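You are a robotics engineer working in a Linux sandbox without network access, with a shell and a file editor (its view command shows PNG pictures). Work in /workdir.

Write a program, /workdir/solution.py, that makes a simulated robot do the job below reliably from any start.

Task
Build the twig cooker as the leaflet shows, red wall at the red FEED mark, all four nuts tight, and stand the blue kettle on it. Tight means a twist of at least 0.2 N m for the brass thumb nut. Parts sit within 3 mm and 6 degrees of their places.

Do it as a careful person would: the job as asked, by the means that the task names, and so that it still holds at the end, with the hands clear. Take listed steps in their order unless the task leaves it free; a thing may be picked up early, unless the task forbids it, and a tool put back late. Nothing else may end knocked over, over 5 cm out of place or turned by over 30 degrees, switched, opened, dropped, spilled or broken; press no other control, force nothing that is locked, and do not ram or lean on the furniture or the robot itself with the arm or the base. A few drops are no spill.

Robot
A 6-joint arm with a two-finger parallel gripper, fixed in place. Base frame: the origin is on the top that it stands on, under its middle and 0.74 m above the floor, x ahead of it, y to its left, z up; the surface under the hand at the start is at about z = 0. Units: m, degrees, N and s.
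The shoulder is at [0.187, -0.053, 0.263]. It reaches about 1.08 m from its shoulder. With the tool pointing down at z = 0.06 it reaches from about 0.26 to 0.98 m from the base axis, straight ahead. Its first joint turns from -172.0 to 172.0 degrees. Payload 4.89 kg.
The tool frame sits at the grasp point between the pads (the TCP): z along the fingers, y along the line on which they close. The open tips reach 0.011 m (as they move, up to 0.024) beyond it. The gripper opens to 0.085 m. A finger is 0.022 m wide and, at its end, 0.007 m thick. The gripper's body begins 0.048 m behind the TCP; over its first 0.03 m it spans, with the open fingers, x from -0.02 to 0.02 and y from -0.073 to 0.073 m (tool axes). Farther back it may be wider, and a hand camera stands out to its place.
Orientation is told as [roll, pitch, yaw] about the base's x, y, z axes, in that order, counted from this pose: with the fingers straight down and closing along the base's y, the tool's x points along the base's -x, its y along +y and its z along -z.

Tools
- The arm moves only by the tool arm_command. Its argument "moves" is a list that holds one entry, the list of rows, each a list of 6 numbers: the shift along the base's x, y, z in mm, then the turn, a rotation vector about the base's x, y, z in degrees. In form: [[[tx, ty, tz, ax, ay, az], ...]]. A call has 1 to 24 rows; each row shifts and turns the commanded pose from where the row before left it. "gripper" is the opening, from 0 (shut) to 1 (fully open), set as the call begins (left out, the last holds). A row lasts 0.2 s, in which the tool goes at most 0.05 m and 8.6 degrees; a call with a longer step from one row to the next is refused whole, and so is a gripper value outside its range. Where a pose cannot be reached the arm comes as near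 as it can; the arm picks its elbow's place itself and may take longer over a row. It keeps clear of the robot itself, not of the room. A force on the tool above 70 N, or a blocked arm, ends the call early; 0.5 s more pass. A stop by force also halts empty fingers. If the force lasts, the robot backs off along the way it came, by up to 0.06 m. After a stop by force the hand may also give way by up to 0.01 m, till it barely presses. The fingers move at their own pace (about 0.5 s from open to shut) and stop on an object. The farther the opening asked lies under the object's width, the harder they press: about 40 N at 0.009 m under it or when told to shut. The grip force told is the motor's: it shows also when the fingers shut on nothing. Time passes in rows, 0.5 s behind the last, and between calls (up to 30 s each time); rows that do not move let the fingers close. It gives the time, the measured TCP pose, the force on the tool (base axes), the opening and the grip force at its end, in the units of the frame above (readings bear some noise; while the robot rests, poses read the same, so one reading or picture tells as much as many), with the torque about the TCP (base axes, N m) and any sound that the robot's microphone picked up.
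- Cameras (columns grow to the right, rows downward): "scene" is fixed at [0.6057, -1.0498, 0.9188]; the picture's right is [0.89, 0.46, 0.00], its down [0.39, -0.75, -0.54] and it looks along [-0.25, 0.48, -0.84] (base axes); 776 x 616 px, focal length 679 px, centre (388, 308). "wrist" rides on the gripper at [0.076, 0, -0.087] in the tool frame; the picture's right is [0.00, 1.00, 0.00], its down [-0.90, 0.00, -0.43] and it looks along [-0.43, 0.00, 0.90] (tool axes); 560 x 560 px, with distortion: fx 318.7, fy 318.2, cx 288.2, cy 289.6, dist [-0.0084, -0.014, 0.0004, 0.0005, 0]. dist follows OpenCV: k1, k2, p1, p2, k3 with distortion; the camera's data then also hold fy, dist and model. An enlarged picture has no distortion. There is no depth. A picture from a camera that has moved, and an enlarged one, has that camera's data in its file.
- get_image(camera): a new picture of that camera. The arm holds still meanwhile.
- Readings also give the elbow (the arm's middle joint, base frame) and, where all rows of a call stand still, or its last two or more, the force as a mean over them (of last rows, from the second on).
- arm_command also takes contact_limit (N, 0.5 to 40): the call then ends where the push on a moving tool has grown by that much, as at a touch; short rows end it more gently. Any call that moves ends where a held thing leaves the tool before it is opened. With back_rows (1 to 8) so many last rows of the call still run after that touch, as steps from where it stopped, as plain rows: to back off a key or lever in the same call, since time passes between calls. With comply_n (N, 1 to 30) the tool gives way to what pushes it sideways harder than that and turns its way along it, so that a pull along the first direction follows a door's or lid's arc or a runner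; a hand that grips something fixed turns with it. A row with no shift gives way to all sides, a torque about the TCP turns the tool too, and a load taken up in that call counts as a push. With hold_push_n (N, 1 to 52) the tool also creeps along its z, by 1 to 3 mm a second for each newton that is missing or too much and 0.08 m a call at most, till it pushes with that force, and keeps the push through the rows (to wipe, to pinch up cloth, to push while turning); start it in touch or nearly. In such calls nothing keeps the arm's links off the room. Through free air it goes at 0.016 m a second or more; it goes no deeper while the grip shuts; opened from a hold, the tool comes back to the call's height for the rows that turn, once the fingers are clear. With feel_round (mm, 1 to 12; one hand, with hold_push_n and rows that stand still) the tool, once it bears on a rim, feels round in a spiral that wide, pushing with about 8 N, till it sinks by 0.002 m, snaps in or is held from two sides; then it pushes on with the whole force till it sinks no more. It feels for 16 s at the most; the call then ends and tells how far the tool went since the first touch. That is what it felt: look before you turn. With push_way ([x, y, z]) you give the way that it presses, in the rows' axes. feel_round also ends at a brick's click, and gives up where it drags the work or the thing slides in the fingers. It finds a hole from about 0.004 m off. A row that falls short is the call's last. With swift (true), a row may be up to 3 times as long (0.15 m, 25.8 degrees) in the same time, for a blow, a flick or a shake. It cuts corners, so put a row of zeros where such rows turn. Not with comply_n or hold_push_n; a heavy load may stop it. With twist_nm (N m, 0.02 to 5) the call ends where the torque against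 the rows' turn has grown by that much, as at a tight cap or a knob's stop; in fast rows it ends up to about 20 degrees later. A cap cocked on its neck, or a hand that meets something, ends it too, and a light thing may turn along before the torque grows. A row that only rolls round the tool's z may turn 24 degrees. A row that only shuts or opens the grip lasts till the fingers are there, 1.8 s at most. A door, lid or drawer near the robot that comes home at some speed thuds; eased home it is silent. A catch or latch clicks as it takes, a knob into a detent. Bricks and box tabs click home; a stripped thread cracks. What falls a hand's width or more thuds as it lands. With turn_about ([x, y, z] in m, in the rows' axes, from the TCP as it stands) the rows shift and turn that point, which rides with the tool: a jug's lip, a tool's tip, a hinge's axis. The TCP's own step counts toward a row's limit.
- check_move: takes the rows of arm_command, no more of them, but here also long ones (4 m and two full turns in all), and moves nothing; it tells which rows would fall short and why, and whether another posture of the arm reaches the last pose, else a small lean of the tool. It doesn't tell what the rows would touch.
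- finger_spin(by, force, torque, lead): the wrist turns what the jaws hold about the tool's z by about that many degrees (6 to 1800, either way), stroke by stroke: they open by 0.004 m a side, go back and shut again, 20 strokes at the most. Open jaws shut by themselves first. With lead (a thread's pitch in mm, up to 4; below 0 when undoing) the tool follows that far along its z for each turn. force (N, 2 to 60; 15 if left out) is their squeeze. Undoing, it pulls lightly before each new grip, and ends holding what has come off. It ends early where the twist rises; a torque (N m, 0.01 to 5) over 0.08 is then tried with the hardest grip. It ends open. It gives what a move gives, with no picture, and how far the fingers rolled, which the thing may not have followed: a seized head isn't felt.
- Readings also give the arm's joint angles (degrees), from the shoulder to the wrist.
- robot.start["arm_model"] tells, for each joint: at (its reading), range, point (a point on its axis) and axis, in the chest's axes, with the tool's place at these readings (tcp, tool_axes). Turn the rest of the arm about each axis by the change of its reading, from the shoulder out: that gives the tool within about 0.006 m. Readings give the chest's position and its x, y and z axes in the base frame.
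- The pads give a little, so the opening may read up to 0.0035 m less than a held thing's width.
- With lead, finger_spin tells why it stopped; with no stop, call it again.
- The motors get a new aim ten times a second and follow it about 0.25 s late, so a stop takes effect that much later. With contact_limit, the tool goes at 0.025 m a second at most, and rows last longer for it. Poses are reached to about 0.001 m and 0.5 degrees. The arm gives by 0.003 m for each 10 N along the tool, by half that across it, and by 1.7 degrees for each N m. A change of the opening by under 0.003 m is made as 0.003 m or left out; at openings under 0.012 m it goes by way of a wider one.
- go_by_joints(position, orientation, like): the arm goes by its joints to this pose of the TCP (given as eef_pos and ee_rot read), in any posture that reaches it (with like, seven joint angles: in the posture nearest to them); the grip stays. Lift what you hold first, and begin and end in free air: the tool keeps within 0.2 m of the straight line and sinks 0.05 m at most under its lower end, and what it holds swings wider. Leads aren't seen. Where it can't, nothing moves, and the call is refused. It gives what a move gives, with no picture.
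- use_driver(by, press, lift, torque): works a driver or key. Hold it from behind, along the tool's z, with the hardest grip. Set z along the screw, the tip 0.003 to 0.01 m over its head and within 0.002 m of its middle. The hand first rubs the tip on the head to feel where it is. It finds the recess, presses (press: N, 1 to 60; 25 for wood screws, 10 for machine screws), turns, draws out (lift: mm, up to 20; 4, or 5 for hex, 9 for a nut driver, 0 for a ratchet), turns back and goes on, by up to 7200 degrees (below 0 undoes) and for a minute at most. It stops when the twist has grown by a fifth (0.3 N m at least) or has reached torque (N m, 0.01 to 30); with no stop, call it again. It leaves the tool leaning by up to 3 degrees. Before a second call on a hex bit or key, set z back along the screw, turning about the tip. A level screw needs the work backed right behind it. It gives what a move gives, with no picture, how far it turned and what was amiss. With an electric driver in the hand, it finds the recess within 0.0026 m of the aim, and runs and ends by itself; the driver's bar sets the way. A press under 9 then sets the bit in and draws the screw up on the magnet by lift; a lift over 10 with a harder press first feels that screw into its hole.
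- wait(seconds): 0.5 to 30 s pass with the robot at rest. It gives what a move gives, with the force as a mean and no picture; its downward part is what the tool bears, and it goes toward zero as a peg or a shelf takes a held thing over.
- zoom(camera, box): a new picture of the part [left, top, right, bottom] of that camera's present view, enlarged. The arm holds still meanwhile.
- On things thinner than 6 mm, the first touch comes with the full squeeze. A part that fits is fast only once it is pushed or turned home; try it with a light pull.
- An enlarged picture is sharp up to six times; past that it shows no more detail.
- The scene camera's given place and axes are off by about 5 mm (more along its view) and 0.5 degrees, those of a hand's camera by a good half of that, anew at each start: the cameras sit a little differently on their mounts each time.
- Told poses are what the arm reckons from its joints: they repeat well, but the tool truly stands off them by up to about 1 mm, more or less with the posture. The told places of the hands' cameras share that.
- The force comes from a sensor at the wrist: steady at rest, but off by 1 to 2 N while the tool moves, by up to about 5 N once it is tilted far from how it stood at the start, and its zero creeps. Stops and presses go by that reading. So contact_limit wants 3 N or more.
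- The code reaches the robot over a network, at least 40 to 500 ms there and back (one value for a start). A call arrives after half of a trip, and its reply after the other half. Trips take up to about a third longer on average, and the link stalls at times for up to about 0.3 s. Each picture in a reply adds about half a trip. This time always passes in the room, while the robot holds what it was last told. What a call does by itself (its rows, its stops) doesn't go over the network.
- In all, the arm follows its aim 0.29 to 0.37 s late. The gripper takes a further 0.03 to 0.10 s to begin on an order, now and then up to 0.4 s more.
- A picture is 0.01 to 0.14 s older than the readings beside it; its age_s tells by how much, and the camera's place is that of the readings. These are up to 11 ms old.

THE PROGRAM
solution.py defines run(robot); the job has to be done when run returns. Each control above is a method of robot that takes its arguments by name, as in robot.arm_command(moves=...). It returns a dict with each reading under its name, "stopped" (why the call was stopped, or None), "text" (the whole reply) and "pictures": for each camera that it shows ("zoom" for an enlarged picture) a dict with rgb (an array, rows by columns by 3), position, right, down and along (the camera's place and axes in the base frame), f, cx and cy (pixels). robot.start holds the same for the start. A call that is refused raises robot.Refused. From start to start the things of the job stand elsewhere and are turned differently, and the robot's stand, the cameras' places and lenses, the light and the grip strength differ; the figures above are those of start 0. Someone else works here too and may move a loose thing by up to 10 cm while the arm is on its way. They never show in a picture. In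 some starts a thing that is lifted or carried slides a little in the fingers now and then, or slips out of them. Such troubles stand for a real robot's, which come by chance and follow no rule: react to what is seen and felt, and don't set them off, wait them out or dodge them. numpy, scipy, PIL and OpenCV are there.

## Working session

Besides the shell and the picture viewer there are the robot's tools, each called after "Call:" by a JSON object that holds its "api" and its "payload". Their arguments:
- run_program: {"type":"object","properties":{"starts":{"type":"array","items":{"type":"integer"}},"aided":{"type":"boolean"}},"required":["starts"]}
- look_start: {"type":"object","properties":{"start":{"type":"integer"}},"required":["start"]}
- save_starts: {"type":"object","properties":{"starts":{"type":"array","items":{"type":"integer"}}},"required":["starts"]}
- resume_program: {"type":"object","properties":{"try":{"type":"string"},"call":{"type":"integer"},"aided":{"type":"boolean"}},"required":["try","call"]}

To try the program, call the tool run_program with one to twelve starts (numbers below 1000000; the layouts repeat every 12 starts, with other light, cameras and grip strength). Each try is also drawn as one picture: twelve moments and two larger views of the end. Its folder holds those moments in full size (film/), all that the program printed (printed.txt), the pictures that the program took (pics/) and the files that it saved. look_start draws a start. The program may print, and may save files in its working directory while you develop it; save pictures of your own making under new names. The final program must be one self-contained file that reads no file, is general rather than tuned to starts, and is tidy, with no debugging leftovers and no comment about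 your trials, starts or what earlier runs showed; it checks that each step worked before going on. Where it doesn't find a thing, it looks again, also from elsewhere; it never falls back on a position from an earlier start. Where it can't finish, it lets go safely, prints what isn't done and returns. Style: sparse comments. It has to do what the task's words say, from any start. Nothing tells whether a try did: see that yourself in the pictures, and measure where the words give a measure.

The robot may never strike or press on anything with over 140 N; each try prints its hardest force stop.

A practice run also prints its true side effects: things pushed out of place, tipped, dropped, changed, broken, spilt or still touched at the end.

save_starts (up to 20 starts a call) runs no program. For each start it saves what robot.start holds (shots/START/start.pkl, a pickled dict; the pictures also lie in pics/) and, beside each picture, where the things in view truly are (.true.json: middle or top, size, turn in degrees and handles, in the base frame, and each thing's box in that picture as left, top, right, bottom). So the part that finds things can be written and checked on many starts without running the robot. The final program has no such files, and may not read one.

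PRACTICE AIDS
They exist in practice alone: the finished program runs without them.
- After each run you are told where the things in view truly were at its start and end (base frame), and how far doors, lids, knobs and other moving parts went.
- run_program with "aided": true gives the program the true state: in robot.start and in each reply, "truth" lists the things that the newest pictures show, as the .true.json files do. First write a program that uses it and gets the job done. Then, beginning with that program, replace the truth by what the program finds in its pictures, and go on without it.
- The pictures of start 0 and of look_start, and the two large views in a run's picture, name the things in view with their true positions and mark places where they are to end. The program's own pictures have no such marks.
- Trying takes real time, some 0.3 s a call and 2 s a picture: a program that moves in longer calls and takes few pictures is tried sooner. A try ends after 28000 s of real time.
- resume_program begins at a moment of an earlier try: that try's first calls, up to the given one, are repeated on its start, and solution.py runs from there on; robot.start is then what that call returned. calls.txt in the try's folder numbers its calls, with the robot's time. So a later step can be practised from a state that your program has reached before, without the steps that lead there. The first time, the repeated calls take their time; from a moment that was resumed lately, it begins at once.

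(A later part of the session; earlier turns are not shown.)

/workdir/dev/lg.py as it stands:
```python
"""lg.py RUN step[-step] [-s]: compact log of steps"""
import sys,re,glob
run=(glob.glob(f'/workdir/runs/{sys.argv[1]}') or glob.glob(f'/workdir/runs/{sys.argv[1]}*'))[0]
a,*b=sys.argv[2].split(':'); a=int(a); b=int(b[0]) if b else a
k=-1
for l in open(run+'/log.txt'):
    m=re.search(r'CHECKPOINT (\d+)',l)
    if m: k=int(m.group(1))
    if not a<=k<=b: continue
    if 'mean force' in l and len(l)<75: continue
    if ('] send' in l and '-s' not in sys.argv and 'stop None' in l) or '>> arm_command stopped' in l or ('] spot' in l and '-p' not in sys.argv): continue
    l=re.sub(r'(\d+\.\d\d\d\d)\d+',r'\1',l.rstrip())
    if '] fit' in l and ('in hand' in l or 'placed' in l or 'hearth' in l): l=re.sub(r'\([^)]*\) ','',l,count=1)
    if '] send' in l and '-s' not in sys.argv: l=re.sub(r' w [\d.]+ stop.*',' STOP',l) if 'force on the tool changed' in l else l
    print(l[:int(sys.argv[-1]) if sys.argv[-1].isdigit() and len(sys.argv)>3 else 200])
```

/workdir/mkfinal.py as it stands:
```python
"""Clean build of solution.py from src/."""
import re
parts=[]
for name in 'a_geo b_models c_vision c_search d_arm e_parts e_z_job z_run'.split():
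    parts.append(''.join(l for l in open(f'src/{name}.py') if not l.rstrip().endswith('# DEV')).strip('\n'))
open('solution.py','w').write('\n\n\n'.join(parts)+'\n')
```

Call:
{"api": "resume_program", "payload": {"try": "053_start711", "call": 545, "aided": true}}

```text
start 711: the program ran to its end; ended at 1712 s after 252 calls; force stops 0; side effects: none; picture: runs/054_start711/film.png
truly, at the start (base frame, m): cooker hearth middle [0.554, 0.098, 0.065], turned 46.0 degrees; grooved post middle [0.329, -0.225, 0.062], turned 49.0 degrees; grooved post middle [0.362, -0.187, 0.062], turned 49.0 degrees; grooved post middle [0.276, -0.179, 0.062], turned 49.0 degrees; grooved post middle [0.309, -0.141, 0.062], turned 49.0 degrees; feed wall middle [0.419, -0.069, 0.06], turned 37.0 degrees; vented wall middle [0.389, -0.029, 0.06], turned 37.0 degrees; vented wall middle [0.359, 0.011, 0.06], turned 37.0 degrees; vented wall middle [0.329, 0.051, 0.06], turned 37.0 degrees; ash pan middle [0.821, 0.165, 0.012], turned 49.0 degrees; fire grate middle [0.872, 0.337, 0.014], turned 20.0 degrees; top plate middle [0.66, 0.303, 0.01], turned 48.0 degrees; pot bar middle [0.48, -0.15, 0.022], turned 37.0 degrees; pot bar middle [0.45, -0.11, 0.022], turned 37.0 degrees; blue billy kettle middle [0.728, 0.49, 0.06], turned 135.0 degrees; brass thumb nut middle [0.606, -0.088, 0.009], turned 35.0 degrees
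truly, at the end (base frame, m): cooker hearth middle [0.554, 0.098, 0.065], turned 47.0 degrees; grooved post middle [0.637, 0.108, 0.062], turned 136.0 degrees; grooved post middle [0.548, 0.014, 0.062], turned 47.0 degrees; grooved post middle [0.454, 0.103, 0.062], turned 136.0 degrees; grooved post middle [0.543, 0.198, 0.062], turned 137.0 degrees; feed wall middle [0.593, 0.061, 0.062], turned 46.0 degrees; vented wall middle [0.59, 0.153, 0.062], turned -44.0 degrees; vented wall middle [0.501, 0.059, 0.062], turned -44.0 degrees; ash pan middle [0.546, 0.105, 0.024], turned 21.0 degrees; fire grate middle [0.546, 0.105, 0.044], turned 46.0 degrees; top plate middle [0.546, 0.106, 0.121], turned 46.0 degrees; pot bar middle [0.546, 0.106, 0.135], turned -134.0 degrees; pot bar middle [0.546, 0.106, 0.135], turned -44.0 degrees; blue billy kettle middle [0.553, 0.113, 0.206], turned 47.0 degrees; brass thumb nut middle [0.454, 0.103, 0.124], turned 15.0 degrees; brass thumb nut middle [0.543, 0.197, 0.124], turned 136.0 degrees
this is the other bar; trying again
this is the other bar; trying again
the bar with its notch up could not be taken as it stood; trying again
the bar with its notch up had fallen over; trying again
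stopped in row 8: the held thing left the tool; the commanded pose is now the measured one; trying again
```

```bash
cd /workdir && python dev/lg.py 054_start711 15:17 170 | grep -v "truth\|notch \[" | cut -c1-170 | head -120
```

```text
[545 0s] CHECKPOINT 15
[576 1250s] NOTE examined bar with its notch up [0]
[576 1250s] fit bar_edges (608.61 -4.98 -0.50 | -0.00 0.00 -139.15) None shot 10
[576 1250s] plan bar with its notch up 1061.29 (0.00 0.00 36.00 | 180.00 0.00 -0.00) (0.00 0.00 122.50 | 0.00 0.00 180.00)
[578 1259s] fit bar_edges (608.67 -5.12 -0.27 | -0.00 0.00 -139.18) 1.0 shot 11
[578 1259s] TROUBLE this is the other bar
[580 1261s] plan bar with its notch up 8.99 (0.00 0.00 36.00 | 180.00 0.00 180.00) (0.00 0.00 122.50 | 0.00 0.00 0.00)
[582 1264s] fit bar_edges (449.61 -109.59 9.92 | 0.00 -0.00 36.70) 1.0 shot 13
[582 1264s] TROUBLE this is the other bar
[639 1371s] NOTE examined bar with its notch up [0]
[639 1371s] fit bar_edges (608.56 -4.90 -0.47 | -0.00 0.00 -139.16) None shot 33
[639 1371s] plan bar with its notch up 1061.69 (0.00 0.00 36.00 | 180.00 0.00 180.00) (0.00 0.00 122.50 | 0.00 0.00 0.00)
[641 1378s] fit bar_edges (608.65 -4.90 -0.26 | -0.00 0.00 -139.13) 1.0 shot 34
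[641 1378s] plan bar with its notch up 16.35 (59.30 3.46 41.64 | 168.99 24.59 -4.63) (846.50 251.00 2.00 | 20.00 0.00 180.00)
[647 1397s] fit bar_edges (608.63 -5.24 0.19 | -0.00 0.00 -139.14) 1.0 shot 35
[649 1400s] fit bar_edges (608.10 -5.63 0.09 | 0.00 0.00 -139.14) 1.0 shot 36
[650 1402s] hold vs nominal (0.48 -0.30 0.36 | 0.06 -0.12 0.13) grip 34.0 0.0028
[656 1424s] send 19 {'contact_limit': 4} [0.7875 0.2618 0.0425] F [ 1.2 -0.4 -0.5] M [0.03, 0.08, 0.03] STOP
[658 1428s] TROUBLE the bar with its notch up could not be taken as it stood
[667 1445s] NOTE examined bar with its notch up [90]
[667 1445s] fit <lambda> (845.31 272.91 1.47 | 90.18 0.04 6.25) None shot 40
[670 1453s] fit flat_bar_edges (846.54 260.69 -0.22 | 0.18 0.04 6.27) 1.0 shot 41  TRUE [-0.5  0.3 -9.8] tilt 90
[670 1453s] plan fallen bar 0.01 (846.54 260.69 0.08 | 0.18 0.04 6.27)
[670 1453s] plan fallen bar 12.72 (33.33 0.00 23.30 | 180.00 0.00 180.00) (0.00 -68.00 132.50 | 0.00 0.00 -5.00)
[675 1467s] fit flat_bar_edges (846.59 260.54 -0.13 | 0.18 0.04 6.24) 1.0 shot 42  TRUE [-0.6  0.5 -9.9] tilt 90
[677 1470s] fit flat_bar_edges (846.50 260.59 -0.20 | 0.18 0.04 6.27) 1.0 shot 43  TRUE [-0.5  0.5 -9.8] tilt 90
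[678 1472s] hold vs nominal (0.30 0.48 1.22 | 0.12 0.24 -0.37) grip 38.8 0.0239
[683 1487s] send 24 {'contact_limit': 4} [0.621  0.0817 0.16  ] F [ 0.8 -0.6  0.7] M [0.08, 0.09, 0.02] STOP
[685 1490s] TROUBLE the bar with its notch up had fallen over
[694 1505s] NOTE examined bar with its notch up [90]
[694 1505s] fit <lambda> (591.08 65.10 134.19 | 89.98 -0.06 39.60) None shot 47
[696 1511s] fit flat_bar_edges (598.79 55.83 132.62 | -0.02 -0.06 39.60) 1.0 shot 48  TRUE [ -0.8   0.2 -10.6] tilt 90
[696 1511s] plan bar with its notch up 37.01 (0.00 0.00 36.00 | 180.00 0.00 180.00) (0.00 0.00 122.50 | 0.00 0.00 0.00)
[701 1524s] fit <lambda> (591.02 65.31 134.51 | 89.98 -0.06 39.50) 1.0 shot 49
[703 1528s] fit <lambda> (590.92 65.26 134.43 | 89.98 -0.06 39.47) 1.0 shot 50
[704 1530s] hold vs nominal (0.14 -0.42 0.19 | -0.08 0.23 0.26) grip 34.1 0.0032
[708 1537s] fit held_bar_edges 1.0 shot 51 in hand (-0.00 -0.07 -1.03 | 0.07 -0.00 0.03) TRUE [-1.  -0.2 -1.6] tilt 3
[709 1537s] fit closed_edges 0.81 shot 52 hearth (0.03 -0.04 -0.08 | -0.00 0.00 -0.04)
[714 1547s] lined up 5 [ 0.0979  0.0745 -0.2061] [0.2487 0.0497 0.0944]
[715 1547s] fit held_bar_edges 1.0 shot 53 in hand (-0.03 0.02 3.39 | 0.27 0.00 -0.04) TRUE [-0.6  0.  -1. ] tilt 2
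[717 1556s] send 9 {'contact_limit': 4} [0.5466 0.1062 0.1659] F [ 0.  -0.2  1. ] M [-0.01, 0.06, 0.03] STOP
[717 1556s] bottom (-0.33 -0.29 125.41 | -0.48 0.25 -0.05)
[720 1559s] fit bar_edges 1.0 shot 54 placed (0.17 0.24 0.27 | -0.00 0.02 -0.20) TRUE [-0.5 -0.4 -0.1] tilt 0
[720 1559s] NOTE second look
[722 1562s] fit bar_edges 0.99 shot 55 placed (0.26 0.25 -0.28 | -0.04 -0.08 -0.17) TRUE [-0.6 -0.4  0.5] tilt 0
[722 1562s] CHECKPOINT 16
[722 1562s] plan bar with its notch down 8.92 (21.00 0.00 36.00 | 180.00 0.00 180.00) (0.00 0.00 122.50 | 0.00 0.00 -90.00)
[724 1566s] fit bar_edges (450.01 -109.38 9.87 | -0.00 0.00 36.65) 1.0 shot 56  TRUE [-1.  -0.6  0.1] tilt 180
[727 1574s] fit bar_edges (449.62 -109.56 10.01 | -0.00 0.00 36.70) 1.0 shot 57  TRUE [-0.6 -0.4 -0. ] tilt 180
[729 1578s] fit bar_edges (449.80 -109.46 9.37 | -0.00 0.00 36.63) 1.0 shot 58  TRUE [-0.8 -0.5  0.6] tilt 180
[730 1580s] hold vs nominal (0.14 0.07 0.43 | 0.30 -0.00 0.27) grip 34.1 0.0028
[731 1582s] send 8 {} [ 0.4663 -0.0967  0.083 ] F [ 0.3 -0.6  0.4] M [0.09, 0.04, -0.01] w 0.0 stop stopped in row 8: the held thing left the tool; the commanded pose is 
[731 1582s] TROUBLE stopped in row 8: the held thing left the tool; the commanded pose is now the measured one
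[741 1599s] NOTE examined bar with its notch down [0]
[741 1599s] fit bar_edges (450.90 -108.73 10.06 | -0.00 0.00 36.21) None shot 62  TRUE [-0.9 -0.3 -0.1] tilt 180
[741 1599s] plan bar with its notch down 8.92 (21.00 0.00 36.00 | 180.00 0.00 180.00) (0.00 0.00 122.50 | 0.00 0.00 -90.00)
[744 1610s] fit bar_edges (450.63 -108.79 9.98 | -0.00 0.00 36.22) 1.0 shot 63  TRUE [-0.6 -0.2  0. ] tilt 180
[747 1618s] fit bar_edges (450.74 -108.66 9.74 | 0.00 0.00 36.15) 1.0 shot 64  TRUE [-0.7 -0.3  0.3] tilt 180
[749 1621s] fit bar_edges (450.66 -108.70 9.84 | 0.00 0.00 36.15) 1.0 shot 65  TRUE [-0.7 -0.3  0.2] tilt 180
[750 1624s] hold vs nominal (-0.11 0.28 -0.14 | -0.00 0.00 -0.35) grip 33.4 0.0028
[752 1626s] fit held_bar_edges 0.97 shot 66 in hand (0.00 0.48 3.65 | -0.04 -0.00 -0.15) TRUE [-0.4  0.2  0.4] tilt 180
[755 1633s] fit held_bar_edges 0.97 shot 67 in hand (0.00 0.32 0.56 | -0.03 0.00 0.01) TRUE [-1.3  0.6  0.7] tilt 180
[756 1633s] fit closed_edges 0.98 shot 68 hearth (0.05 0.23 -0.16 | -0.00 -0.00 -0.00)
[761 1643s] lined up 5 [-0.0167  0.2432 -0.2572] [ 0.1489  0.0513 -0.0715]
[762 1643s] fit held_bar_edges 1.0 shot 69 in hand (0.00 0.02 -1.33 | -0.00 0.00 -0.02) TRUE [-1.5 -0.1  0.1] tilt 180
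[765 1657s] send 24 {'contact_limit': 6} [0.5617 0.0912 0.1586] F [ 0.1 -0.3  0.6] M [0.05, -0.01, 0.04] STOP
[765 1657s] bottom (0.47 -0.62 122.56 | 0.03 -0.14 -89.91)
[768 1660s] fit bar_edges 1.0 shot 70 placed (-0.00 0.40 -0.08 | -0.01 0.02 -0.10) TRUE [-0.7 -0.6  0.4] tilt 0
[768 1660s] CHECKPOINT 17
[768 1660s] plan kettle 0.79 (0.00 0.00 120.00 | 180.00 0.00 180.00) (0.00 0.00 146.50 | 0.00 0.00 0.00)
[771 1668s] fit kettle_edges (736.39 483.08 -0.18 | -0.00 0.00 134.52) 0.91 shot 71  TRUE [-1.  -0.6  0.2] tilt 0
[773 1672s] fit kettle_edges (736.40 483.25 -0.50 | -0.00 -0.00 134.81) 0.84 shot 72  TRUE [-1.  -0.7  0.5] tilt 0
[775 1675s] fit kettle_edges (736.12 482.94 -0.48 | -0.00 -0.00 134.76) 0.83 shot 73  TRUE [-0.7 -0.4  0.5] tilt 0
[776 1677s] hold vs nominal (0.62 0.04 -0.63 | 0.20 0.10 0.14) grip 39.0 0.0136
[778 1680s] fit kettle_edges 0.82 shot 74 in hand (-0.09 -0.96 -0.10 | 0.02 -0.04 0.30) TRUE [-1.1 -0.4 -0.2] tilt 0
[781 1687s] fit kettle_edges 0.75 shot 75 in hand (-0.66 0.17 -0.01 | -0.06 -0.05 0.10) TRUE [-0.7  0.3  0.1] tilt 0
[782 1687s] fit screwed_edges 1.0 shot 76 hearth (-0.19 -0.70 0.14 | 0.00 0.00 0.17)
[789 1701s] lined up 7 [-0.2053 -0.0888  0.144 ] [ 0.0417 -0.0358  0.134 ]
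[790 1701s] fit kettle_edges 0.8 shot 77 in hand (-0.15 0.48 0.06 | 0.01 0.25 -0.04) TRUE [-0.9  0.4 -0.5] tilt 0
[792 1706s] send 8 {'contact_limit': 6} [0.5463 0.1063 0.266 ] F [ 0.4 -0.6 -1.6] M [0.11, 0.06, 0.02] STOP
[792 1706s] bottom (-0.38 0.79 146.40 | 0.08 0.31 -0.09)
[795 1709s] fit kettle_edges 0.83 shot 78 placed (-0.31 0.54 -0.44 | -0.08 0.11 0.24) TRUE [-0.4 -0.5 -0.3] tilt 0
```

View /workdir/runs/054_start711/film.png

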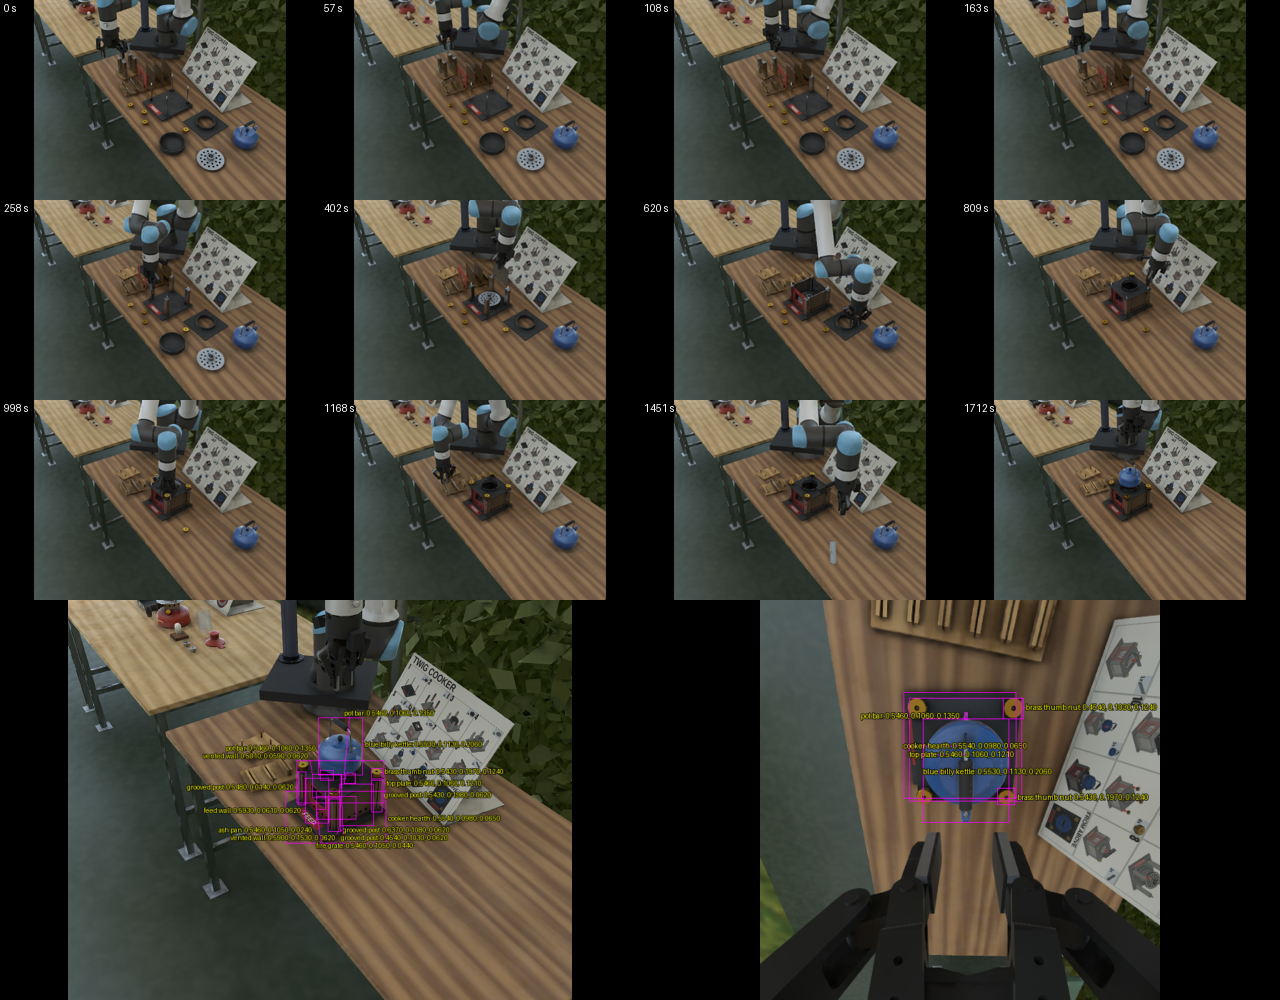

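```bash
cd /workdir && python mkfinal.py && cp solution.py dev/final_6.py && rm -rf dev/src_v10 && cp -r src dev/src_v10 && diff dev/final_5.py solution.py; awk 'length>120' solution.py | wc -l; grep -n "DEV\|log(\|tag(" solution.py; python -c "import solution" && md5sum solution.py
```

```text
690c690
<     turning: tuple = ()    # grasps that turn it up again
---
>     turning: tuple = ()    # grasps that turn it over
766c766,768
<                lies=[pose(z=z) @ FLAT for z in (0, 0.01, 0.018, NUT_TOP)] + [pose(), pose(z=0.01)], least=0.85)
---
>                lies=[pose(z=z) @ FLAT for z in (0, 0.01, 0.018, NUT_TOP)] + [pose(), pose(z=0.01)], alike=[pose()],
>                turning=grasps(across(180) + across(180, 0.05) + across(180, -0.05), 0.022, 0.002,
>                               (0, 25, -25, 50, -50), (0, 10, -10)), least=0.85)
1102c1104,1107
<             (self.stand_up if part is WALL else self.turn_up)(part)
---
>             if part is WALL:
>                 self.stand_up(part)
>             else:
>                 self.turn_over(part, pose(), part.lies[0])
1107c1112,1122
<         if part is LOW_BAR and notch(view, self.origin, 0, 0.024) < 0.25:
---
>         if part in BARS:
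>             self.check_bar(part, view, G)
>         self.grasp(part, G)
>         self.refit_hold()
> 
>     def check_bar(self, part, view, G):
>         """Tells the bars apart by the notch. One that stands upside down or cramped outside its slot is laid flat."""
>         P = self.origin
>         wrong = (notch(view, P, 0, 0.024) > 0.25) != (part is LOW_BAR)
>         in_slot = any((abs(apply(inv(T), P[:3, 3])[:2]) < (0.04, 0.004)).all() for p, T in self.seen if p in BARS)
>         if wrong and part is LOW_BAR and (in_slot or len(self.tried) < 2):
1111,1112c1126,1129
<         self.grasp(part, G)
<         self.refit_hold()
---
>         if not in_slot and (wrong or self.effort(part, P @ G, self.obstacles(part, P), 0) > CRAMPED):
>             self.place = None
>             self.turn_over(part, pose(roll=20))
>             raise Trouble(f'the {part.name} could not be taken as it stood')
1150,1151c1167,1168
<     def turn_up(self, part):
<         """Sets a fallen part down on a free spot: upright, or else lying so that the next grasp can stand it up."""
---
>     def turn_over(self, part, *attitudes):
>         """Sets a part down on a free spot: in the first attitude, or else in one that is a grasp away from it."""
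1154,1157c1171,1174
<         goals = [pose(*spot, 0.002, yaw) @ A for spot in self.free_spots(around) for yaw in range(0, 360, 30)
<                  for A in (pose(), part.lies[0])]
<         goals = [(45 + min(self.effort(part, T @ G, around, 0.012) for G in righting) if has_fallen(T) else 0, T)
<                  for T in goals if tree.query(part.points(T))[0].min() > 0.02]
---
>         goals = [(k, pose(*spot, 0.002, yaw) @ A) for spot in self.free_spots(around) for yaw in range(0, 360, 30)
>                  for k, A in enumerate(attitudes)]
>         goals = [(45 + min(self.effort(part, T @ G, around, 0.012) for G in righting) if k else 0, T)
>                  for k, T in goals if tree.query(part.points(T))[0].min() > 0.02]
0
b6279fb0c0c36fe1fb08dace48cb5239  solution.py
```

Call:
{"api": "run_program", "payload": {"starts": [812,813,814,815,816,817], "aided": false}}

```text
start 812: the program ran to its end; ended at 1200 s after 642 calls; force stops 0; side effects: none; picture: runs/055_start812/film.png
truly, at the start (base frame, m): cooker hearth middle [0.296, -0.52, 0.065], turned 77.0 degrees; grooved post middle [0.38, -0.939, 0.062], turned 69.0 degrees; grooved post middle [0.398, -0.893, 0.062], turned 69.0 degrees; grooved post middle [0.314, -0.914, 0.062], turned 69.0 degrees; grooved post middle [0.332, -0.867, 0.062], turned 69.0 degrees; feed wall middle [0.379, -0.745, 0.06], turned 99.0 degrees; vented wall middle [0.33, -0.753, 0.06], turned 99.0 degrees; vented wall middle [0.28, -0.761, 0.06], turned 99.0 degrees; vented wall middle [0.231, -0.769, 0.06], turned 99.0 degrees; ash pan middle [0.43, -0.321, 0.012], turned 75.0 degrees; fire grate middle [0.419, -0.12, 0.014], turned 103.0 degrees; top plate middle [0.237, -0.3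, 0.01], turned 75.0 degrees; pot bar middle [0.479, -0.728, 0.022], turned 99.0 degrees; pot bar middle [0.43, -0.736, 0.022], turned 99.0 degrees; blue billy kettle middle [0.212, -0.092, 0.06], turned -166.0 degrees; brass thumb nut middle [0.499, -0.631, 0.009], turned 87.0 degrees
truly, at the end (base frame, m): cooker hearth middle [0.296, -0.519, 0.065], turned 77.0 degrees; grooved post middle [0.334, -0.594, 0.062], turned -12.0 degrees; grooved post middle [0.363, -0.467, 0.062], turned 77.0 degrees; grooved post middle [0.208, -0.566, 0.062], turned 77.0 degrees; feed wall middle [0.348, -0.531, 0.062], turned 77.0 degrees; vented wall middle [0.271, -0.58, 0.062], turned 167.0 degrees; ash pan middle [0.285, -0.517, 0.024], turned 51.0 degrees; fire grate middle [0.286, -0.517, 0.044], turned 77.0 degrees; top plate middle [0.285, -0.516, 0.121], turned 77.0 degrees; pot bar middle [0.284, -0.516, 0.135], turned 77.0 degrees; pot bar middle [0.284, -0.517, 0.135], turned 167.0 degrees; blue billy kettle middle [0.287, -0.506, 0.206], turned 78.0 degrees; brass thumb nut middle [0.334, -0.594, 0.124], turned 72.0 degrees; brass thumb nut middle [0.363, -0.468, 0.124], turned 65.0 degrees; brass thumb nut middle [0.236, -0.439, 0.124], turned 30.0 degrees; brass thumb nut middle [0.208, -0.566, 0.124], turned 19.0 degrees
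stopped in row 8: the held thing left the tool; the commanded pose is now the measured one; trying again
The cooker is built and the kettle stands on it.

start 813: the program ran to its end; ended at 1358 s after 634 calls; force stops 0; side effects: none; picture: runs/055_start813/film.png
truly, at the start (base frame, m): cooker hearth middle [0.289, -0.531, 0.065], turned 104.0 degrees; grooved post middle [0.281, -0.898, 0.062], turned 99.0 degrees; grooved post middle [0.273, -0.849, 0.062], turned 99.0 degrees; grooved post middle [0.212, -0.909, 0.062], turned 99.0 degrees; grooved post middle [0.204, -0.86, 0.062], turned 99.0 degrees; feed wall middle [0.345, -0.735, 0.06], turned 83.0 degrees; vented wall middle [0.295, -0.728, 0.06], turned 83.0 degrees; vented wall middle [0.246, -0.722, 0.06], turned 83.0 degrees; vented wall middle [0.196, -0.715, 0.06], turned 83.0 degrees; ash pan middle [0.4, -0.316, 0.012], turned 90.0 degrees; fire grate middle [0.435, -0.122, 0.014], turned 79.0 degrees; top plate middle [0.227, -0.301, 0.01], turned 73.0 degrees; pot bar middle [0.445, -0.748, 0.022], turned 83.0 degrees; pot bar middle [0.395, -0.741, 0.022], turned 83.0 degrees; blue billy kettle middle [0.231, -0.085, 0.06], turned 153.0 degrees; brass thumb nut middle [0.469, -0.635, 0.009], turned 87.0 degrees
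truly, at the end (base frame, m): cooker hearth middle [0.288, -0.53, 0.065], turned 104.0 degrees; grooved post middle [0.356, -0.581, 0.062], turned 104.0 degrees; grooved post middle [0.325, -0.454, 0.062], turned 104.0 degrees; grooved post middle [0.23, -0.611, 0.062], turned 104.0 degrees; feed wall middle [0.34, -0.517, 0.062], turned 103.0 degrees; vented wall middle [0.293, -0.596, 0.062], turned 13.0 degrees; fire grate middle [0.278, -0.533, 0.044], turned 103.0 degrees; top plate middle [0.278, -0.533, 0.121], turned 13.0 degrees; pot bar middle [0.278, -0.533, 0.135], turned 104.0 degrees; pot bar middle [0.277, -0.533, 0.135], turned 13.0 degrees; blue billy kettle middle [0.275, -0.522, 0.206], turned 104.0 degrees; brass thumb nut middle [0.356, -0.581, 0.124], turned 73.0 degrees; brass thumb nut middle [0.325, -0.454, 0.124], turned 75.0 degrees; brass thumb nut middle [0.199, -0.485, 0.124], turned 47.0 degrees; brass thumb nut middle [0.23, -0.611, 0.124], turned 49.0 degrees; cooker leaflet middle [-0.002, -0.453, 0.133], turned 93.0 degrees
this is the other bar; trying again
The cooker is built and the kettle stands on it.

start 814: the program ran to its end; ended at 1189 s after 650 calls; force stops 0; side effects: none; picture: runs/055_start814/film.png
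truly, at the start (base frame, m): cooker hearth middle [0.293, -0.542, 0.065], turned 85.0 degrees; grooved post middle [0.319, -0.915, 0.062], turned 97.0 degrees; grooved post middle [0.313, -0.866, 0.062], turned 97.0 degrees; grooved post middle [0.25, -0.924, 0.062], turned 97.0 degrees; grooved post middle [0.243, -0.875, 0.062], turned 97.0 degrees; feed wall middle [0.361, -0.732, 0.06], turned 103.0 degrees; vented wall middle [0.312, -0.743, 0.06], turned 103.0 degrees; vented wall middle [0.263, -0.754, 0.06], turned 103.0 degrees; vented wall middle [0.215, -0.765, 0.06], turned 103.0 degrees; ash pan middle [0.42, -0.311, 0.012], turned 102.0 degrees; fire grate middle [0.456, -0.132, 0.014], turned 76.0 degrees; top plate middle [0.246, -0.288, 0.01], turned 95.0 degrees; pot bar middle [0.46, -0.71, 0.022], turned 103.0 degrees; pot bar middle [0.411, -0.721, 0.022], turned 103.0 degrees; blue billy kettle middle [0.198, -0.089, 0.06], turned -158.0 degrees; brass thumb nut middle [0.46, -0.611, 0.009], turned 82.0 degrees
truly, at the end (base frame, m): cooker hearth middle [0.293, -0.541, 0.065], turned 85.0 degrees; grooved post middle [0.34, -0.61, 0.062], turned 86.0 degrees; grooved post middle [0.352, -0.481, 0.062], turned 84.0 degrees; grooved post middle [0.211, -0.598, 0.062], turned 85.0 degrees; feed wall middle [0.346, -0.546, 0.062], turned 85.0 degrees; vented wall middle [0.275, -0.605, 0.062], turned 175.0 degrees; top plate middle [0.283, -0.539, 0.121], turned 85.0 degrees; pot bar middle [0.282, -0.539, 0.135], turned 85.0 degrees; pot bar middle [0.283, -0.539, 0.135], turned 175.0 degrees; blue billy kettle middle [0.283, -0.529, 0.206], turned 85.0 degrees; brass thumb nut middle [0.341, -0.61, 0.124], turned 68.0 degrees; brass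 thumb nut middle [0.352, -0.481, 0.124], turned 66.0 degrees; brass thumb nut middle [0.223, -0.469, 0.124], turned 172.0 degrees; brass thumb nut middle [0.211, -0.599, 0.124], turned 50.0 degrees; cooker leaflet middle [0.007, -0.582, 0.133], turned 81.0 degrees; slotted block middle [0.336, -0.737, 0.016], turned 103.0 degrees
The cooker is built and the kettle stands on it.

start 815: the program ran to its end; ended at 1352 s after 637 calls; force stops 0; side effects: none; picture: runs/055_start815/film.png
truly, at the start (base frame, m): cooker hearth middle [0.305, -0.512, 0.065], turned 115.0 degrees; grooved post middle [0.371, -0.902, 0.062], turned 117.0 degrees; grooved post middle [0.348, -0.857, 0.062], turned 117.0 degrees; grooved post middle [0.308, -0.934, 0.062], turned 117.0 degrees; grooved post middle [0.286, -0.889, 0.062], turned 117.0 degrees; feed wall middle [0.343, -0.736, 0.06], turned 94.0 degrees; vented wall middle [0.293, -0.74, 0.06], turned 94.0 degrees; vented wall middle [0.244, -0.744, 0.06], turned 94.0 degrees; vented wall middle [0.194, -0.748, 0.06], turned 94.0 degrees; ash pan middle [0.44, -0.315, 0.012], turned 90.0 degrees; fire grate middle [0.456, -0.174, 0.014], turned 81.0 degrees; top plate middle [0.255, -0.282, 0.01], turned 96.0 degrees; pot bar middle [0.444, -0.728, 0.022], turned 94.0 degrees; pot bar middle [0.394, -0.732, 0.022], turned 94.0 degrees; blue billy kettle middle [0.214, -0.095, 0.06], turned 160.0 degrees; brass thumb nut middle [0.494, -0.617, 0.009], turned 97.0 degrees
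truly, at the end (base frame, m): cooker hearth middle [0.305, -0.511, 0.065], turned 115.0 degrees; grooved post middle [0.264, -0.603, 0.062], turned 116.0 degrees; grooved post middle [0.382, -0.547, 0.062], turned 116.0 degrees; vented wall middle [0.268, -0.457, 0.062], turned 26.0 degrees; vented wall middle [0.324, -0.575, 0.062], turned 25.0 degrees; ash pan middle [0.295, -0.516, 0.024], turned 66.0 degrees; top plate middle [0.296, -0.517, 0.121], turned 25.0 degrees; pot bar middle [0.296, -0.516, 0.135], turned 115.0 degrees; pot bar middle [0.296, -0.517, 0.135], turned 25.0 degrees; blue billy kettle middle [0.291, -0.506, 0.206], turned 116.0 degrees; brass thumb nut middle [0.382, -0.547, 0.124], turned 84.0 degrees; brass thumb nut middle [0.326, -0.429, 0.124], turned 30.0 degrees; brass thumb nut middle [0.209, -0.485, 0.124], turned 62.0 degrees; brass thumb nut middle [0.264, -0.603, 0.124], turned 66.0 degrees; cooker leaflet middle [0.022, -0.547, 0.133], turned 99.0 degrees; slotted block middle [0.319, -0.738, 0.016], turned 94.0 degrees
the grate is not where it was; trying again
The cooker is built and the kettle stands on it.

start 816: the program ran to its end; ended at 1590 s after 755 calls; force stops 0; side effects: none; picture: runs/055_start816/film.png
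truly, at the start (base frame, m): cooker hearth middle [0.278, -0.517, 0.065], turned 85.0 degrees; grooved post middle [0.353, -0.955, 0.062], turned 62.0 degrees; grooved post middle [0.377, -0.911, 0.062], turned 62.0 degrees; grooved post middle [0.292, -0.922, 0.062], turned 62.0 degrees; grooved post middle [0.315, -0.878, 0.062], turned 62.0 degrees; feed wall middle [0.393, -0.727, 0.06], turned 86.0 degrees; vented wall middle [0.343, -0.723, 0.06], turned 86.0 degrees; vented wall middle [0.293, -0.719, 0.06], turned 86.0 degrees; vented wall middle [0.243, -0.715, 0.06], turned 86.0 degrees; ash pan middle [0.446, -0.292, 0.012], turned 84.0 degrees; fire grate middle [0.448, -0.118, 0.014], turned 95.0 degrees; top plate middle [0.239, -0.276, 0.01], turned 87.0 degrees; pot bar middle [0.493, -0.735, 0.022], turned 86.0 degrees; pot bar middle [0.444, -0.731, 0.022], turned 86.0 degrees; blue billy kettle middle [0.198, -0.107, 0.06], turned 167.0 degrees; brass thumb nut middle [0.503, -0.608, 0.009], turned 83.0 degrees
truly, at the end (base frame, m): cooker hearth middle [0.277, -0.516, 0.065], turned 85.0 degrees; grooved post middle [0.326, -0.586, 0.062], turned -4.0 degrees; grooved post middle [0.337, -0.456, 0.062], turned 84.0 degrees; grooved post middle [0.196, -0.575, 0.062], turned 85.0 degrees; feed wall middle [0.331, -0.521, 0.062], turned 85.0 degrees; vented wall middle [0.261, -0.581, 0.062], turned 175.0 degrees; ash pan middle [0.267, -0.515, 0.024], turned 55.0 degrees; fire grate middle [0.266, -0.515, 0.044], turned 85.0 degrees; top plate middle [0.267, -0.515, 0.121], turned 85.0 degrees; pot bar middle [0.266, -0.515, 0.135], turned 85.0 degrees; pot bar middle [0.266, -0.515, 0.135], turned 176.0 degrees; blue billy kettle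 middle [0.267, -0.504, 0.206], turned 86.0 degrees; brass thumb nut middle [0.336, -0.456, 0.124], turned 48.0 degrees; brass thumb nut middle [0.326, -0.585, 0.124], turned -102.0 degrees; brass thumb nut middle [0.196, -0.575, 0.124], turned -167.0 degrees; brass thumb nut middle [0.207, -0.445, 0.124], turned 40.0 degrees
stopped in row 8: the held thing left the tool; the commanded pose is now the measured one; trying again
the arm did not get to [ 0.477 -0.347  0.055]: stopped in row 5: the held thing left the tool; the commanded pose is now the measured one; trying again
the nut is not where it was; trying again
the nut had fallen over; trying again
the nut had fallen over; trying again
The cooker is built and the kettle stands on it.

start 817: the program ran to its end; ended at 1215 s after 631 calls; force stops 0; side effects: none; picture: runs/055_start817/film.png
truly, at the start (base frame, m): cooker hearth middle [0.309, -0.528, 0.065], turned 75.0 degrees; grooved post middle [0.358, -0.946, 0.062], turned 81.0 degrees; grooved post middle [0.366, -0.897, 0.062], turned 81.0 degrees; grooved post middle [0.289, -0.936, 0.062], turned 81.0 degrees; grooved post middle [0.297, -0.886, 0.062], turned 81.0 degrees; feed wall middle [0.385, -0.761, 0.06], turned 92.0 degrees; vented wall middle [0.335, -0.763, 0.06], turned 92.0 degrees; vented wall middle [0.285, -0.764, 0.06], turned 92.0 degrees; vented wall middle [0.235, -0.766, 0.06], turned 92.0 degrees; ash pan middle [0.429, -0.313, 0.012], turned 73.0 degrees; fire grate middle [0.429, -0.127, 0.014], turned 85.0 degrees; top plate middle [0.261, -0.284, 0.01], turned 92.0 degrees; pot bar middle [0.486, -0.758, 0.022], turned 92.0 degrees; pot bar middle [0.436, -0.76, 0.022], turned 92.0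 degrees; blue billy kettle middle [0.25, -0.092, 0.06], turned 161.0 degrees; brass thumb nut middle [0.496, -0.598, 0.009], turned 87.0 degrees
truly, at the end (base frame, m): cooker hearth middle [0.309, -0.527, 0.065], turned 75.0 degrees; grooved post middle [0.344, -0.604, 0.062], turned -14.0 degrees; grooved post middle [0.252, -0.444, 0.062], turned 75.0 degrees; grooved post middle [0.378, -0.479, 0.062], turned 75.0 degrees; grooved post middle [0.218, -0.57, 0.062], turned 74.0 degrees; feed wall middle [0.36, -0.541, 0.062], turned 75.0 degrees; vented wall middle [0.314, -0.461, 0.062], turned 165.0 degrees; vented wall middle [0.28, -0.587, 0.062], turned 164.0 degrees; vented wall middle [0.235, -0.507, 0.062], turned 75.0 degrees; ash pan middle [0.298, -0.524, 0.024], turned 44.0 degrees; fire grate middle [0.298, -0.525, 0.044], turned 75.0 degrees; top plate middle [0.298, -0.525, 0.121], turned 165.0 degrees; pot bar middle [0.297, -0.525, 0.135], turned 75.0 degrees; pot bar middle [0.297, -0.524, 0.135], turned 165.0 degrees; blue billy kettle middle [0.301, -0.514, 0.206], turned 75.0 degrees; brass thumb nut middle [0.343, -0.604, 0.124], turned 45.0 degrees
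The cooker is built and the kettle stands on it.
```

```bash
cd /workdir && md5sum solution.py dev/final_6.py && ls runs | tail -8
```

```text
b6279fb0c0c36fe1fb08dace48cb5239  solution.py
b6279fb0c0c36fe1fb08dace48cb5239  dev/final_6.py
053_start711
054_start711
055_start812
055_start813
055_start814
055_start815
055_start816
055_start817
```

Call:
{"api": "run_program", "payload": {"starts": [818,819,820,821,822,823], "aided": false}}

```text
start 818: the program ran to its end; ended at 1169 s after 622 calls; force stops 0; side effects: none; picture: runs/056_start818/film.png
truly, at the start (base frame, m): cooker hearth middle [0.506, -0.31, 0.065], turned 8.0 degrees; grooved post middle [0.083, -0.49, 0.062], turned 9.0 degrees; grooved post middle [0.132, -0.481, 0.062], turned 9.0 degrees; grooved post middle [0.072, -0.42, 0.062], turned 9.0 degrees; grooved post middle [0.121, -0.412, 0.062], turned 9.0 degrees; feed wall middle [0.241, -0.401, 0.06], turned 3.0 degrees; vented wall middle [0.238, -0.351, 0.06], turned 3.0 degrees; vented wall middle [0.235, -0.302, 0.06], turned 3.0 degrees; vented wall middle [0.232, -0.252, 0.06], turned 3.0 degrees; ash pan middle [0.684, -0.443, 0.012], turned 2.0 degrees; fire grate middle [0.835, -0.45, 0.014], turned 12.0 degrees; top plate middle [0.713, -0.236, 0.01], turned -1.0 degrees; pot bar middle [0.246, -0.502, 0.022], turned 3.0 degrees; pot bar middle [0.243, -0.452, 0.022], turned 3.0 degrees; blue billy kettle middle [0.89, -0.28, 0.06], turned 72.0 degrees; brass thumb nut middle [0.359, -0.416, 0.009], turned 6.0 degrees
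truly, at the end (base frame, m): cooker hearth middle [0.505, -0.309, 0.065], turned 8.0 degrees; grooved post middle [0.577, -0.353, 0.062], turned 98.0 degrees; grooved post middle [0.448, -0.372, 0.062], turned 9.0 degrees; grooved post middle [0.558, -0.224, 0.062], turned 8.0 degrees; feed wall middle [0.513, -0.362, 0.062], turned 8.0 degrees; vented wall middle [0.567, -0.289, 0.062], turned -82.0 degrees; ash pan middle [0.504, -0.298, 0.024], turned -28.0 degrees; fire grate middle [0.504, -0.298, 0.044], turned 8.0 degrees; top plate middle [0.503, -0.298, 0.121], turned 8.0 degrees; pot bar middle [0.502, -0.298, 0.135], turned 8.0 degrees; pot bar middle [0.503, -0.298, 0.135], turned -82.0 degrees; blue billy kettle middle [0.514, -0.297, 0.206], turned 9.0 degrees; brass thumb nut middle [0.43, -0.243, 0.124], turned -20.0 degrees; brass thumb nut middle [0.559, -0.225, 0.124], turned -81.0 degrees; brass thumb nut middle [0.577, -0.353, 0.124], turned -38.0 degrees; brass thumb nut middle [0.448, -0.372, 0.124], turned -61.0 degrees
The cooker is built and the kettle stands on it.

start 819: the program ran to its end; ended at 1216 s after 605 calls; force stops 0; side effects: none; picture: runs/056_start819/film.png
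truly, at the start (base frame, m): cooker hearth middle [0.554, 0.098, 0.065], turned 46.0 degrees; grooved post middle [0.329, -0.225, 0.062], turned 49.0 degrees; grooved post middle [0.362, -0.187, 0.062], turned 49.0 degrees; grooved post middle [0.276, -0.179, 0.062], turned 49.0 degrees; grooved post middle [0.309, -0.141, 0.062], turned 49.0 degrees; feed wall middle [0.419, -0.069, 0.06], turned 37.0 degrees; vented wall middle [0.389, -0.029, 0.06], turned 37.0 degrees; vented wall middle [0.359, 0.011, 0.06], turned 37.0 degrees; vented wall middle [0.329, 0.051, 0.06], turned 37.0 degrees; ash pan middle [0.821, 0.165, 0.012], turned 49.0 degrees; fire grate middle [0.872, 0.337, 0.014], turned 20.0 degrees; top plate middle [0.66, 0.303, 0.01], turned 48.0 degrees; pot bar middle [0.48, -0.15, 0.022], turned 37.0 degrees; pot bar middle [0.45, -0.11, 0.022], turned 37.0 degrees; blue billy kettle middle [0.728, 0.49, 0.06], turned 135.0 degrees; brass thumb nut middle [0.606, -0.088, 0.009], turned 35.0 degrees
truly, at the end (base frame, m): cooker hearth middle [0.553, 0.098, 0.065], turned 46.0 degrees; grooved post middle [0.637, 0.108, 0.062], turned 137.0 degrees; grooved post middle [0.547, 0.014, 0.062], turned 46.0 degrees; grooved post middle [0.542, 0.198, 0.062], turned 136.0 degrees; feed wall middle [0.592, 0.06, 0.062], turned 46.0 degrees; vented wall middle [0.589, 0.153, 0.062], turned -43.0 degrees; vented wall middle [0.5, 0.058, 0.062], turned -44.0 degrees; ash pan middle [0.545, 0.106, 0.024], turned 19.0 degrees; fire grate middle [0.545, 0.106, 0.044], turned 46.0 degrees; top plate middle [0.545, 0.106, 0.121], turned 46.0 degrees; pot bar middle [0.545, 0.106, 0.135], turned 47.0 degrees; pot bar middle [0.545, 0.106, 0.135], turned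 -44.0 degrees; blue billy kettle middle [0.552, 0.113, 0.206], turned 46.0 degrees; brass thumb nut middle [0.453, 0.104, 0.124], turned 7.0 degrees; brass thumb nut middle [0.543, 0.198, 0.124], turned -69.0 degrees; brass thumb nut middle [0.637, 0.108, 0.124], turned 44.0 degrees
The cooker is built and the kettle stands on it.

start 820: the program ran to its end; ended at 1330 s after 599 calls; force stops 0; side effects: none; picture: runs/056_start820/film.png
truly, at the start (base frame, m): cooker hearth middle [0.316, -0.539, 0.065], turned 83.0 degrees; grooved post middle [0.314, -0.902, 0.062], turned 100.0 degrees; grooved post middle [0.305, -0.852, 0.062], turned 100.0 degrees; grooved post middle [0.245, -0.914, 0.062], turned 100.0 degrees; grooved post middle [0.236, -0.865, 0.062], turned 100.0 degrees; feed wall middle [0.32, -0.722, 0.06], turned 85.0 degrees; vented wall middle [0.27, -0.718, 0.06], turned 85.0 degrees; vented wall middle [0.22, -0.714, 0.06], turned 85.0 degrees; vented wall middle [0.17, -0.71, 0.06], turned 85.0 degrees; ash pan middle [0.409, -0.331, 0.012], turned 91.0 degrees; fire grate middle [0.457, -0.166, 0.014], turned 82.0 degrees; top plate middle [0.226, -0.326, 0.01], turned 88.0 degrees; pot bar middle [0.42, -0.73, 0.022], turned 85.0 degrees; pot bar middle [0.371, -0.726, 0.022], turned 85.0 degrees; blue billy kettle middle [0.271, -0.122, 0.06], turned -170.0 degrees; brass thumb nut middle [0.483, -0.67, 0.009], turned 126.0 degrees
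truly, at the end (base frame, m): cooker hearth middle [0.315, -0.538, 0.065], turned 83.0 degrees; grooved post middle [0.361, -0.609, 0.062], turned 83.0 degrees; grooved post middle [0.376, -0.48, 0.062], turned 83.0 degrees; grooved post middle [0.232, -0.594, 0.062], turned 83.0 degrees; feed wall middle [0.369, -0.545, 0.062], turned 83.0 degrees; vented wall middle [0.311, -0.472, 0.062], turned 173.0 degrees; vented wall middle [0.296, -0.602, 0.062], turned 173.0 degrees; ash pan middle [0.304, -0.537, 0.024], turned 57.0 degrees; fire grate middle [0.305, -0.537, 0.044], turned 78.0 degrees; top plate middle [0.305, -0.537, 0.121], turned 83.0 degrees; pot bar middle [0.305, -0.537, 0.135], turned 83.0 degrees; pot bar middle [0.305, -0.536, 0.135], turned 173.0 degrees; blue billy kettle middle [0.306, -0.527, 0.206], turned 84.0 degrees; brass thumb nut middle [0.361, -0.609, 0.124], turned 48.0 degrees; brass thumb nut middle [0.377, -0.48, 0.124], turned 63.0 degrees; brass thumb nut middle [0.248, -0.464, 0.124], turned 65.0 degrees
The cooker is built and the kettle stands on it.

start 821: the program ran to its end; ended at 1458 s after 698 calls; force stops 0; side effects: none; picture: runs/056_start821/film.png
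truly, at the start (base frame, m): cooker hearth middle [0.547, 0.148, 0.065], turned 40.0 degrees; grooved post middle [0.332, -0.212, 0.062], turned 34.0 degrees; grooved post middle [0.373, -0.184, 0.062], turned 34.0 degrees; grooved post middle [0.292, -0.154, 0.062], turned 34.0 degrees; grooved post middle [0.334, -0.126, 0.062], turned 34.0 degrees; feed wall middle [0.439, -0.052, 0.06], turned 44.0 degrees; vented wall middle [0.404, -0.016, 0.06], turned 44.0 degrees; vented wall middle [0.37, 0.02, 0.06], turned 44.0 degrees; vented wall middle [0.335, 0.056, 0.06], turned 44.0 degrees; ash pan middle [0.787, 0.158, 0.012], turned 49.0 degrees; fire grate middle [0.934, 0.323, 0.014], turned 55.0 degrees; top plate middle [0.698, 0.312, 0.01], turned 39.0 degrees; pot bar middle [0.508, -0.125, 0.022], turned 44.0 degrees; pot bar middle [0.474, -0.089, 0.022], turned 44.0 degrees; blue billy kettle middle [0.756, 0.505, 0.06], turned 128.0 degrees; brass thumb nut middle [0.636, 0.032, 0.009], turned 24.0 degrees
truly, at the end (base frame, m): cooker hearth middle [0.546, 0.148, 0.065], turned 40.0 degrees; grooved post middle [0.631, 0.149, 0.062], turned -140.0 degrees; grooved post middle [0.531, 0.065, 0.062], turned 40.0 degrees; grooved post middle [0.547, 0.249, 0.062], turned 130.0 degrees; feed wall middle [0.582, 0.108, 0.062], turned 40.0 degrees; vented wall middle [0.59, 0.199, 0.062], turned -50.0 degrees; vented wall middle [0.49, 0.115, 0.062], turned -50.0 degrees; fire grate middle [0.54, 0.157, 0.044], turned 40.0 degrees; top plate middle [0.539, 0.157, 0.121], turned 40.0 degrees; pot bar middle [0.538, 0.157, 0.135], turned 40.0 degrees; pot bar middle [0.538, 0.157, 0.135], turned -50.0 degrees; blue billy kettle middle [0.548, 0.163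, 0.206], turned 40.0 degrees; brass thumb nut middle [0.547, 0.248, 0.124], turned -45.0 degrees; brass thumb nut middle [0.631, 0.149, 0.124], turned 48.0 degrees; brass thumb nut middle [0.447, 0.165, 0.124], turned 152.0 degrees; brass thumb nut middle [0.531, 0.065, 0.124], turned -38.0 degrees
the arm did not get to [0.933 0.321 0.197]: stopped in row 6: the held thing left the tool; the commanded pose is now the measured one; trying again
stopped in row 8: the held thing left the tool; the commanded pose is now the measured one; trying again
the nut is not where it was; trying again
stopped in row 6: the held thing left the tool; the commanded pose is now the measured one; trying again
the arm did not get to [0.763 0.498 0.296]: stopped in row 6: the held thing left the tool; the commanded pose is now the measured one; trying again
the kettle is not where it was; trying again
The cooker is built and the kettle stands on it.

start 822: the program ran to its end; ended at 1305 s after 596 calls; force stops 0; side effects: none; picture: runs/056_start822/film.png
truly, at the start (base frame, m): cooker hearth middle [0.324, -0.52, 0.065], turned 97.0 degrees; grooved post middle [0.37, -0.939, 0.062], turned 72.0 degrees; grooved post middle [0.385, -0.891, 0.062], turned 72.0 degrees; grooved post middle [0.303, -0.918, 0.062], turned 72.0 degrees; grooved post middle [0.318, -0.87, 0.062], turned 72.0 degrees; feed wall middle [0.398, -0.741, 0.06], turned 97.0 degrees; vented wall middle [0.349, -0.747, 0.06], turned 97.0 degrees; vented wall middle [0.299, -0.753, 0.06], turned 97.0 degrees; vented wall middle [0.249, -0.76, 0.06], turned 97.0 degrees; ash pan middle [0.462, -0.314, 0.012], turned 85.0 degrees; fire grate middle [0.416, -0.128, 0.014], turned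 83.0 degrees; top plate middle [0.239, -0.307, 0.01], turned 107.0 degrees; pot bar middle [0.499, -0.729, 0.022], turned 97.0 degrees; pot bar middle [0.449, -0.735, 0.022], turned 97.0 degrees; blue billy kettle middle [0.24, -0.138, 0.06], turned 179.0 degrees; brass thumb nut middle [0.472, -0.601, 0.009], turned 88.0 degrees
truly, at the end (base frame, m): cooker hearth middle [0.323, -0.52, 0.065], turned 97.0 degrees; grooved post middle [0.385, -0.578, 0.062], turned 6.0 degrees; grooved post middle [0.37, -0.448, 0.062], turned 96.0 degrees; grooved post middle [0.256, -0.593, 0.062], turned 96.0 degrees; feed wall middle [0.378, -0.513, 0.062], turned 97.0 degrees; vented wall middle [0.306, -0.456, 0.062], turned -173.0 degrees; vented wall middle [0.32, -0.586, 0.062], turned -173.0 degrees; ash pan middle [0.313, -0.52, 0.024], turned 55.0 degrees; top plate middle [0.313, -0.52, 0.121], turned -173.0 degrees; pot bar middle [0.313, -0.52, 0.135], turned 97.0 degrees; pot bar middle [0.313, -0.521, 0.135], turned -174.0 degrees; blue billy kettle middle [0.311, -0.511, 0.206], turned 96.0 degrees; brass thumb nut middle [0.384, -0.578, 0.124], turned 33.0 degrees; brass thumb nut middle [0.37, -0.449, 0.124], turned 87.0 degrees; brass thumb nut middle [0.24, -0.464, 0.124], turned 40.0 degrees; brass thumb nut middle [0.255, -0.593, 0.124], turned 60.0 degrees
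The cooker is built and the kettle stands on it.

start 823: the program ran to its end; ended at 1237 s after 592 calls; force stops 0; side effects: none; picture: runs/056_start823/film.png
truly, at the start (base frame, m): cooker hearth middle [0.323, -0.534, 0.065], turned 97.0 degrees; grooved post middle [0.426, -0.9, 0.062], turned 101.0 degrees; grooved post middle [0.416, -0.85, 0.062], turned 101.0 degrees; grooved post middle [0.357, -0.913, 0.062], turned 101.0 degrees; grooved post middle [0.347, -0.863, 0.062], turned 101.0 degrees; feed wall middle [0.378, -0.72, 0.06], turned 98.0 degrees; vented wall middle [0.329, -0.727, 0.06], turned 98.0 degrees; vented wall middle [0.279, -0.734, 0.06], turned 98.0 degrees; vented wall middle [0.23, -0.741, 0.06], turned 98.0 degrees; ash pan middle [0.441, -0.304, 0.012], turned 84.0 degrees; fire grate middle [0.46, -0.15, 0.014], turned 78.0 degrees; top plate middle [0.235, -0.319, 0.01], turned 79.0 degrees; pot bar middle [0.479, -0.706, 0.022], turned 98.0 degrees; pot bar middle [0.429, -0.713, 0.022], turned 98.0 degrees; blue billy kettle middle [0.299, -0.125, 0.06], turned -179.0 degrees; brass thumb nut middle [0.496, -0.612, 0.009], turned 85.0 degrees
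truly, at the end (base frame, m): cooker hearth middle [0.323, -0.534, 0.065], turned 97.0 degrees; grooved post middle [0.385, -0.592, 0.062], turned 98.0 degrees; grooved post middle [0.369, -0.463, 0.062], turned 97.0 degrees; grooved post middle [0.255, -0.607, 0.062], turned 94.0 degrees; vented wall middle [0.321, -0.601, 0.062], turned -173.0 degrees; fire grate middle [0.312, -0.536, 0.044], turned 97.0 degrees; top plate middle [0.313, -0.535, 0.121], turned 97.0 degrees; pot bar middle [0.313, -0.534, 0.135], turned 97.0 degrees; pot bar middle [0.314, -0.535, 0.135], turned -173.0 degrees; blue billy kettle middle [0.311, -0.525, 0.206], turned 96.0 degrees; brass thumb nut middle [0.384, -0.592, 0.124], turned 66.0 degrees; brass thumb nut middle [0.369, -0.463, 0.124], turned 66.0 degrees; brass thumb nut middle [0.255, -0.607, 0.124], turned -174.0 degrees; brass thumb nut middle [0.24, -0.478, 0.124], turned 124.0 degrees; slotted block middle [0.356, -0.723, 0.016], turned 98.0 degrees; cooker leaflet middle [-0.015, -0.52, 0.133], turned 89.0 degrees
The cooker is built and the kettle stands on it.
```

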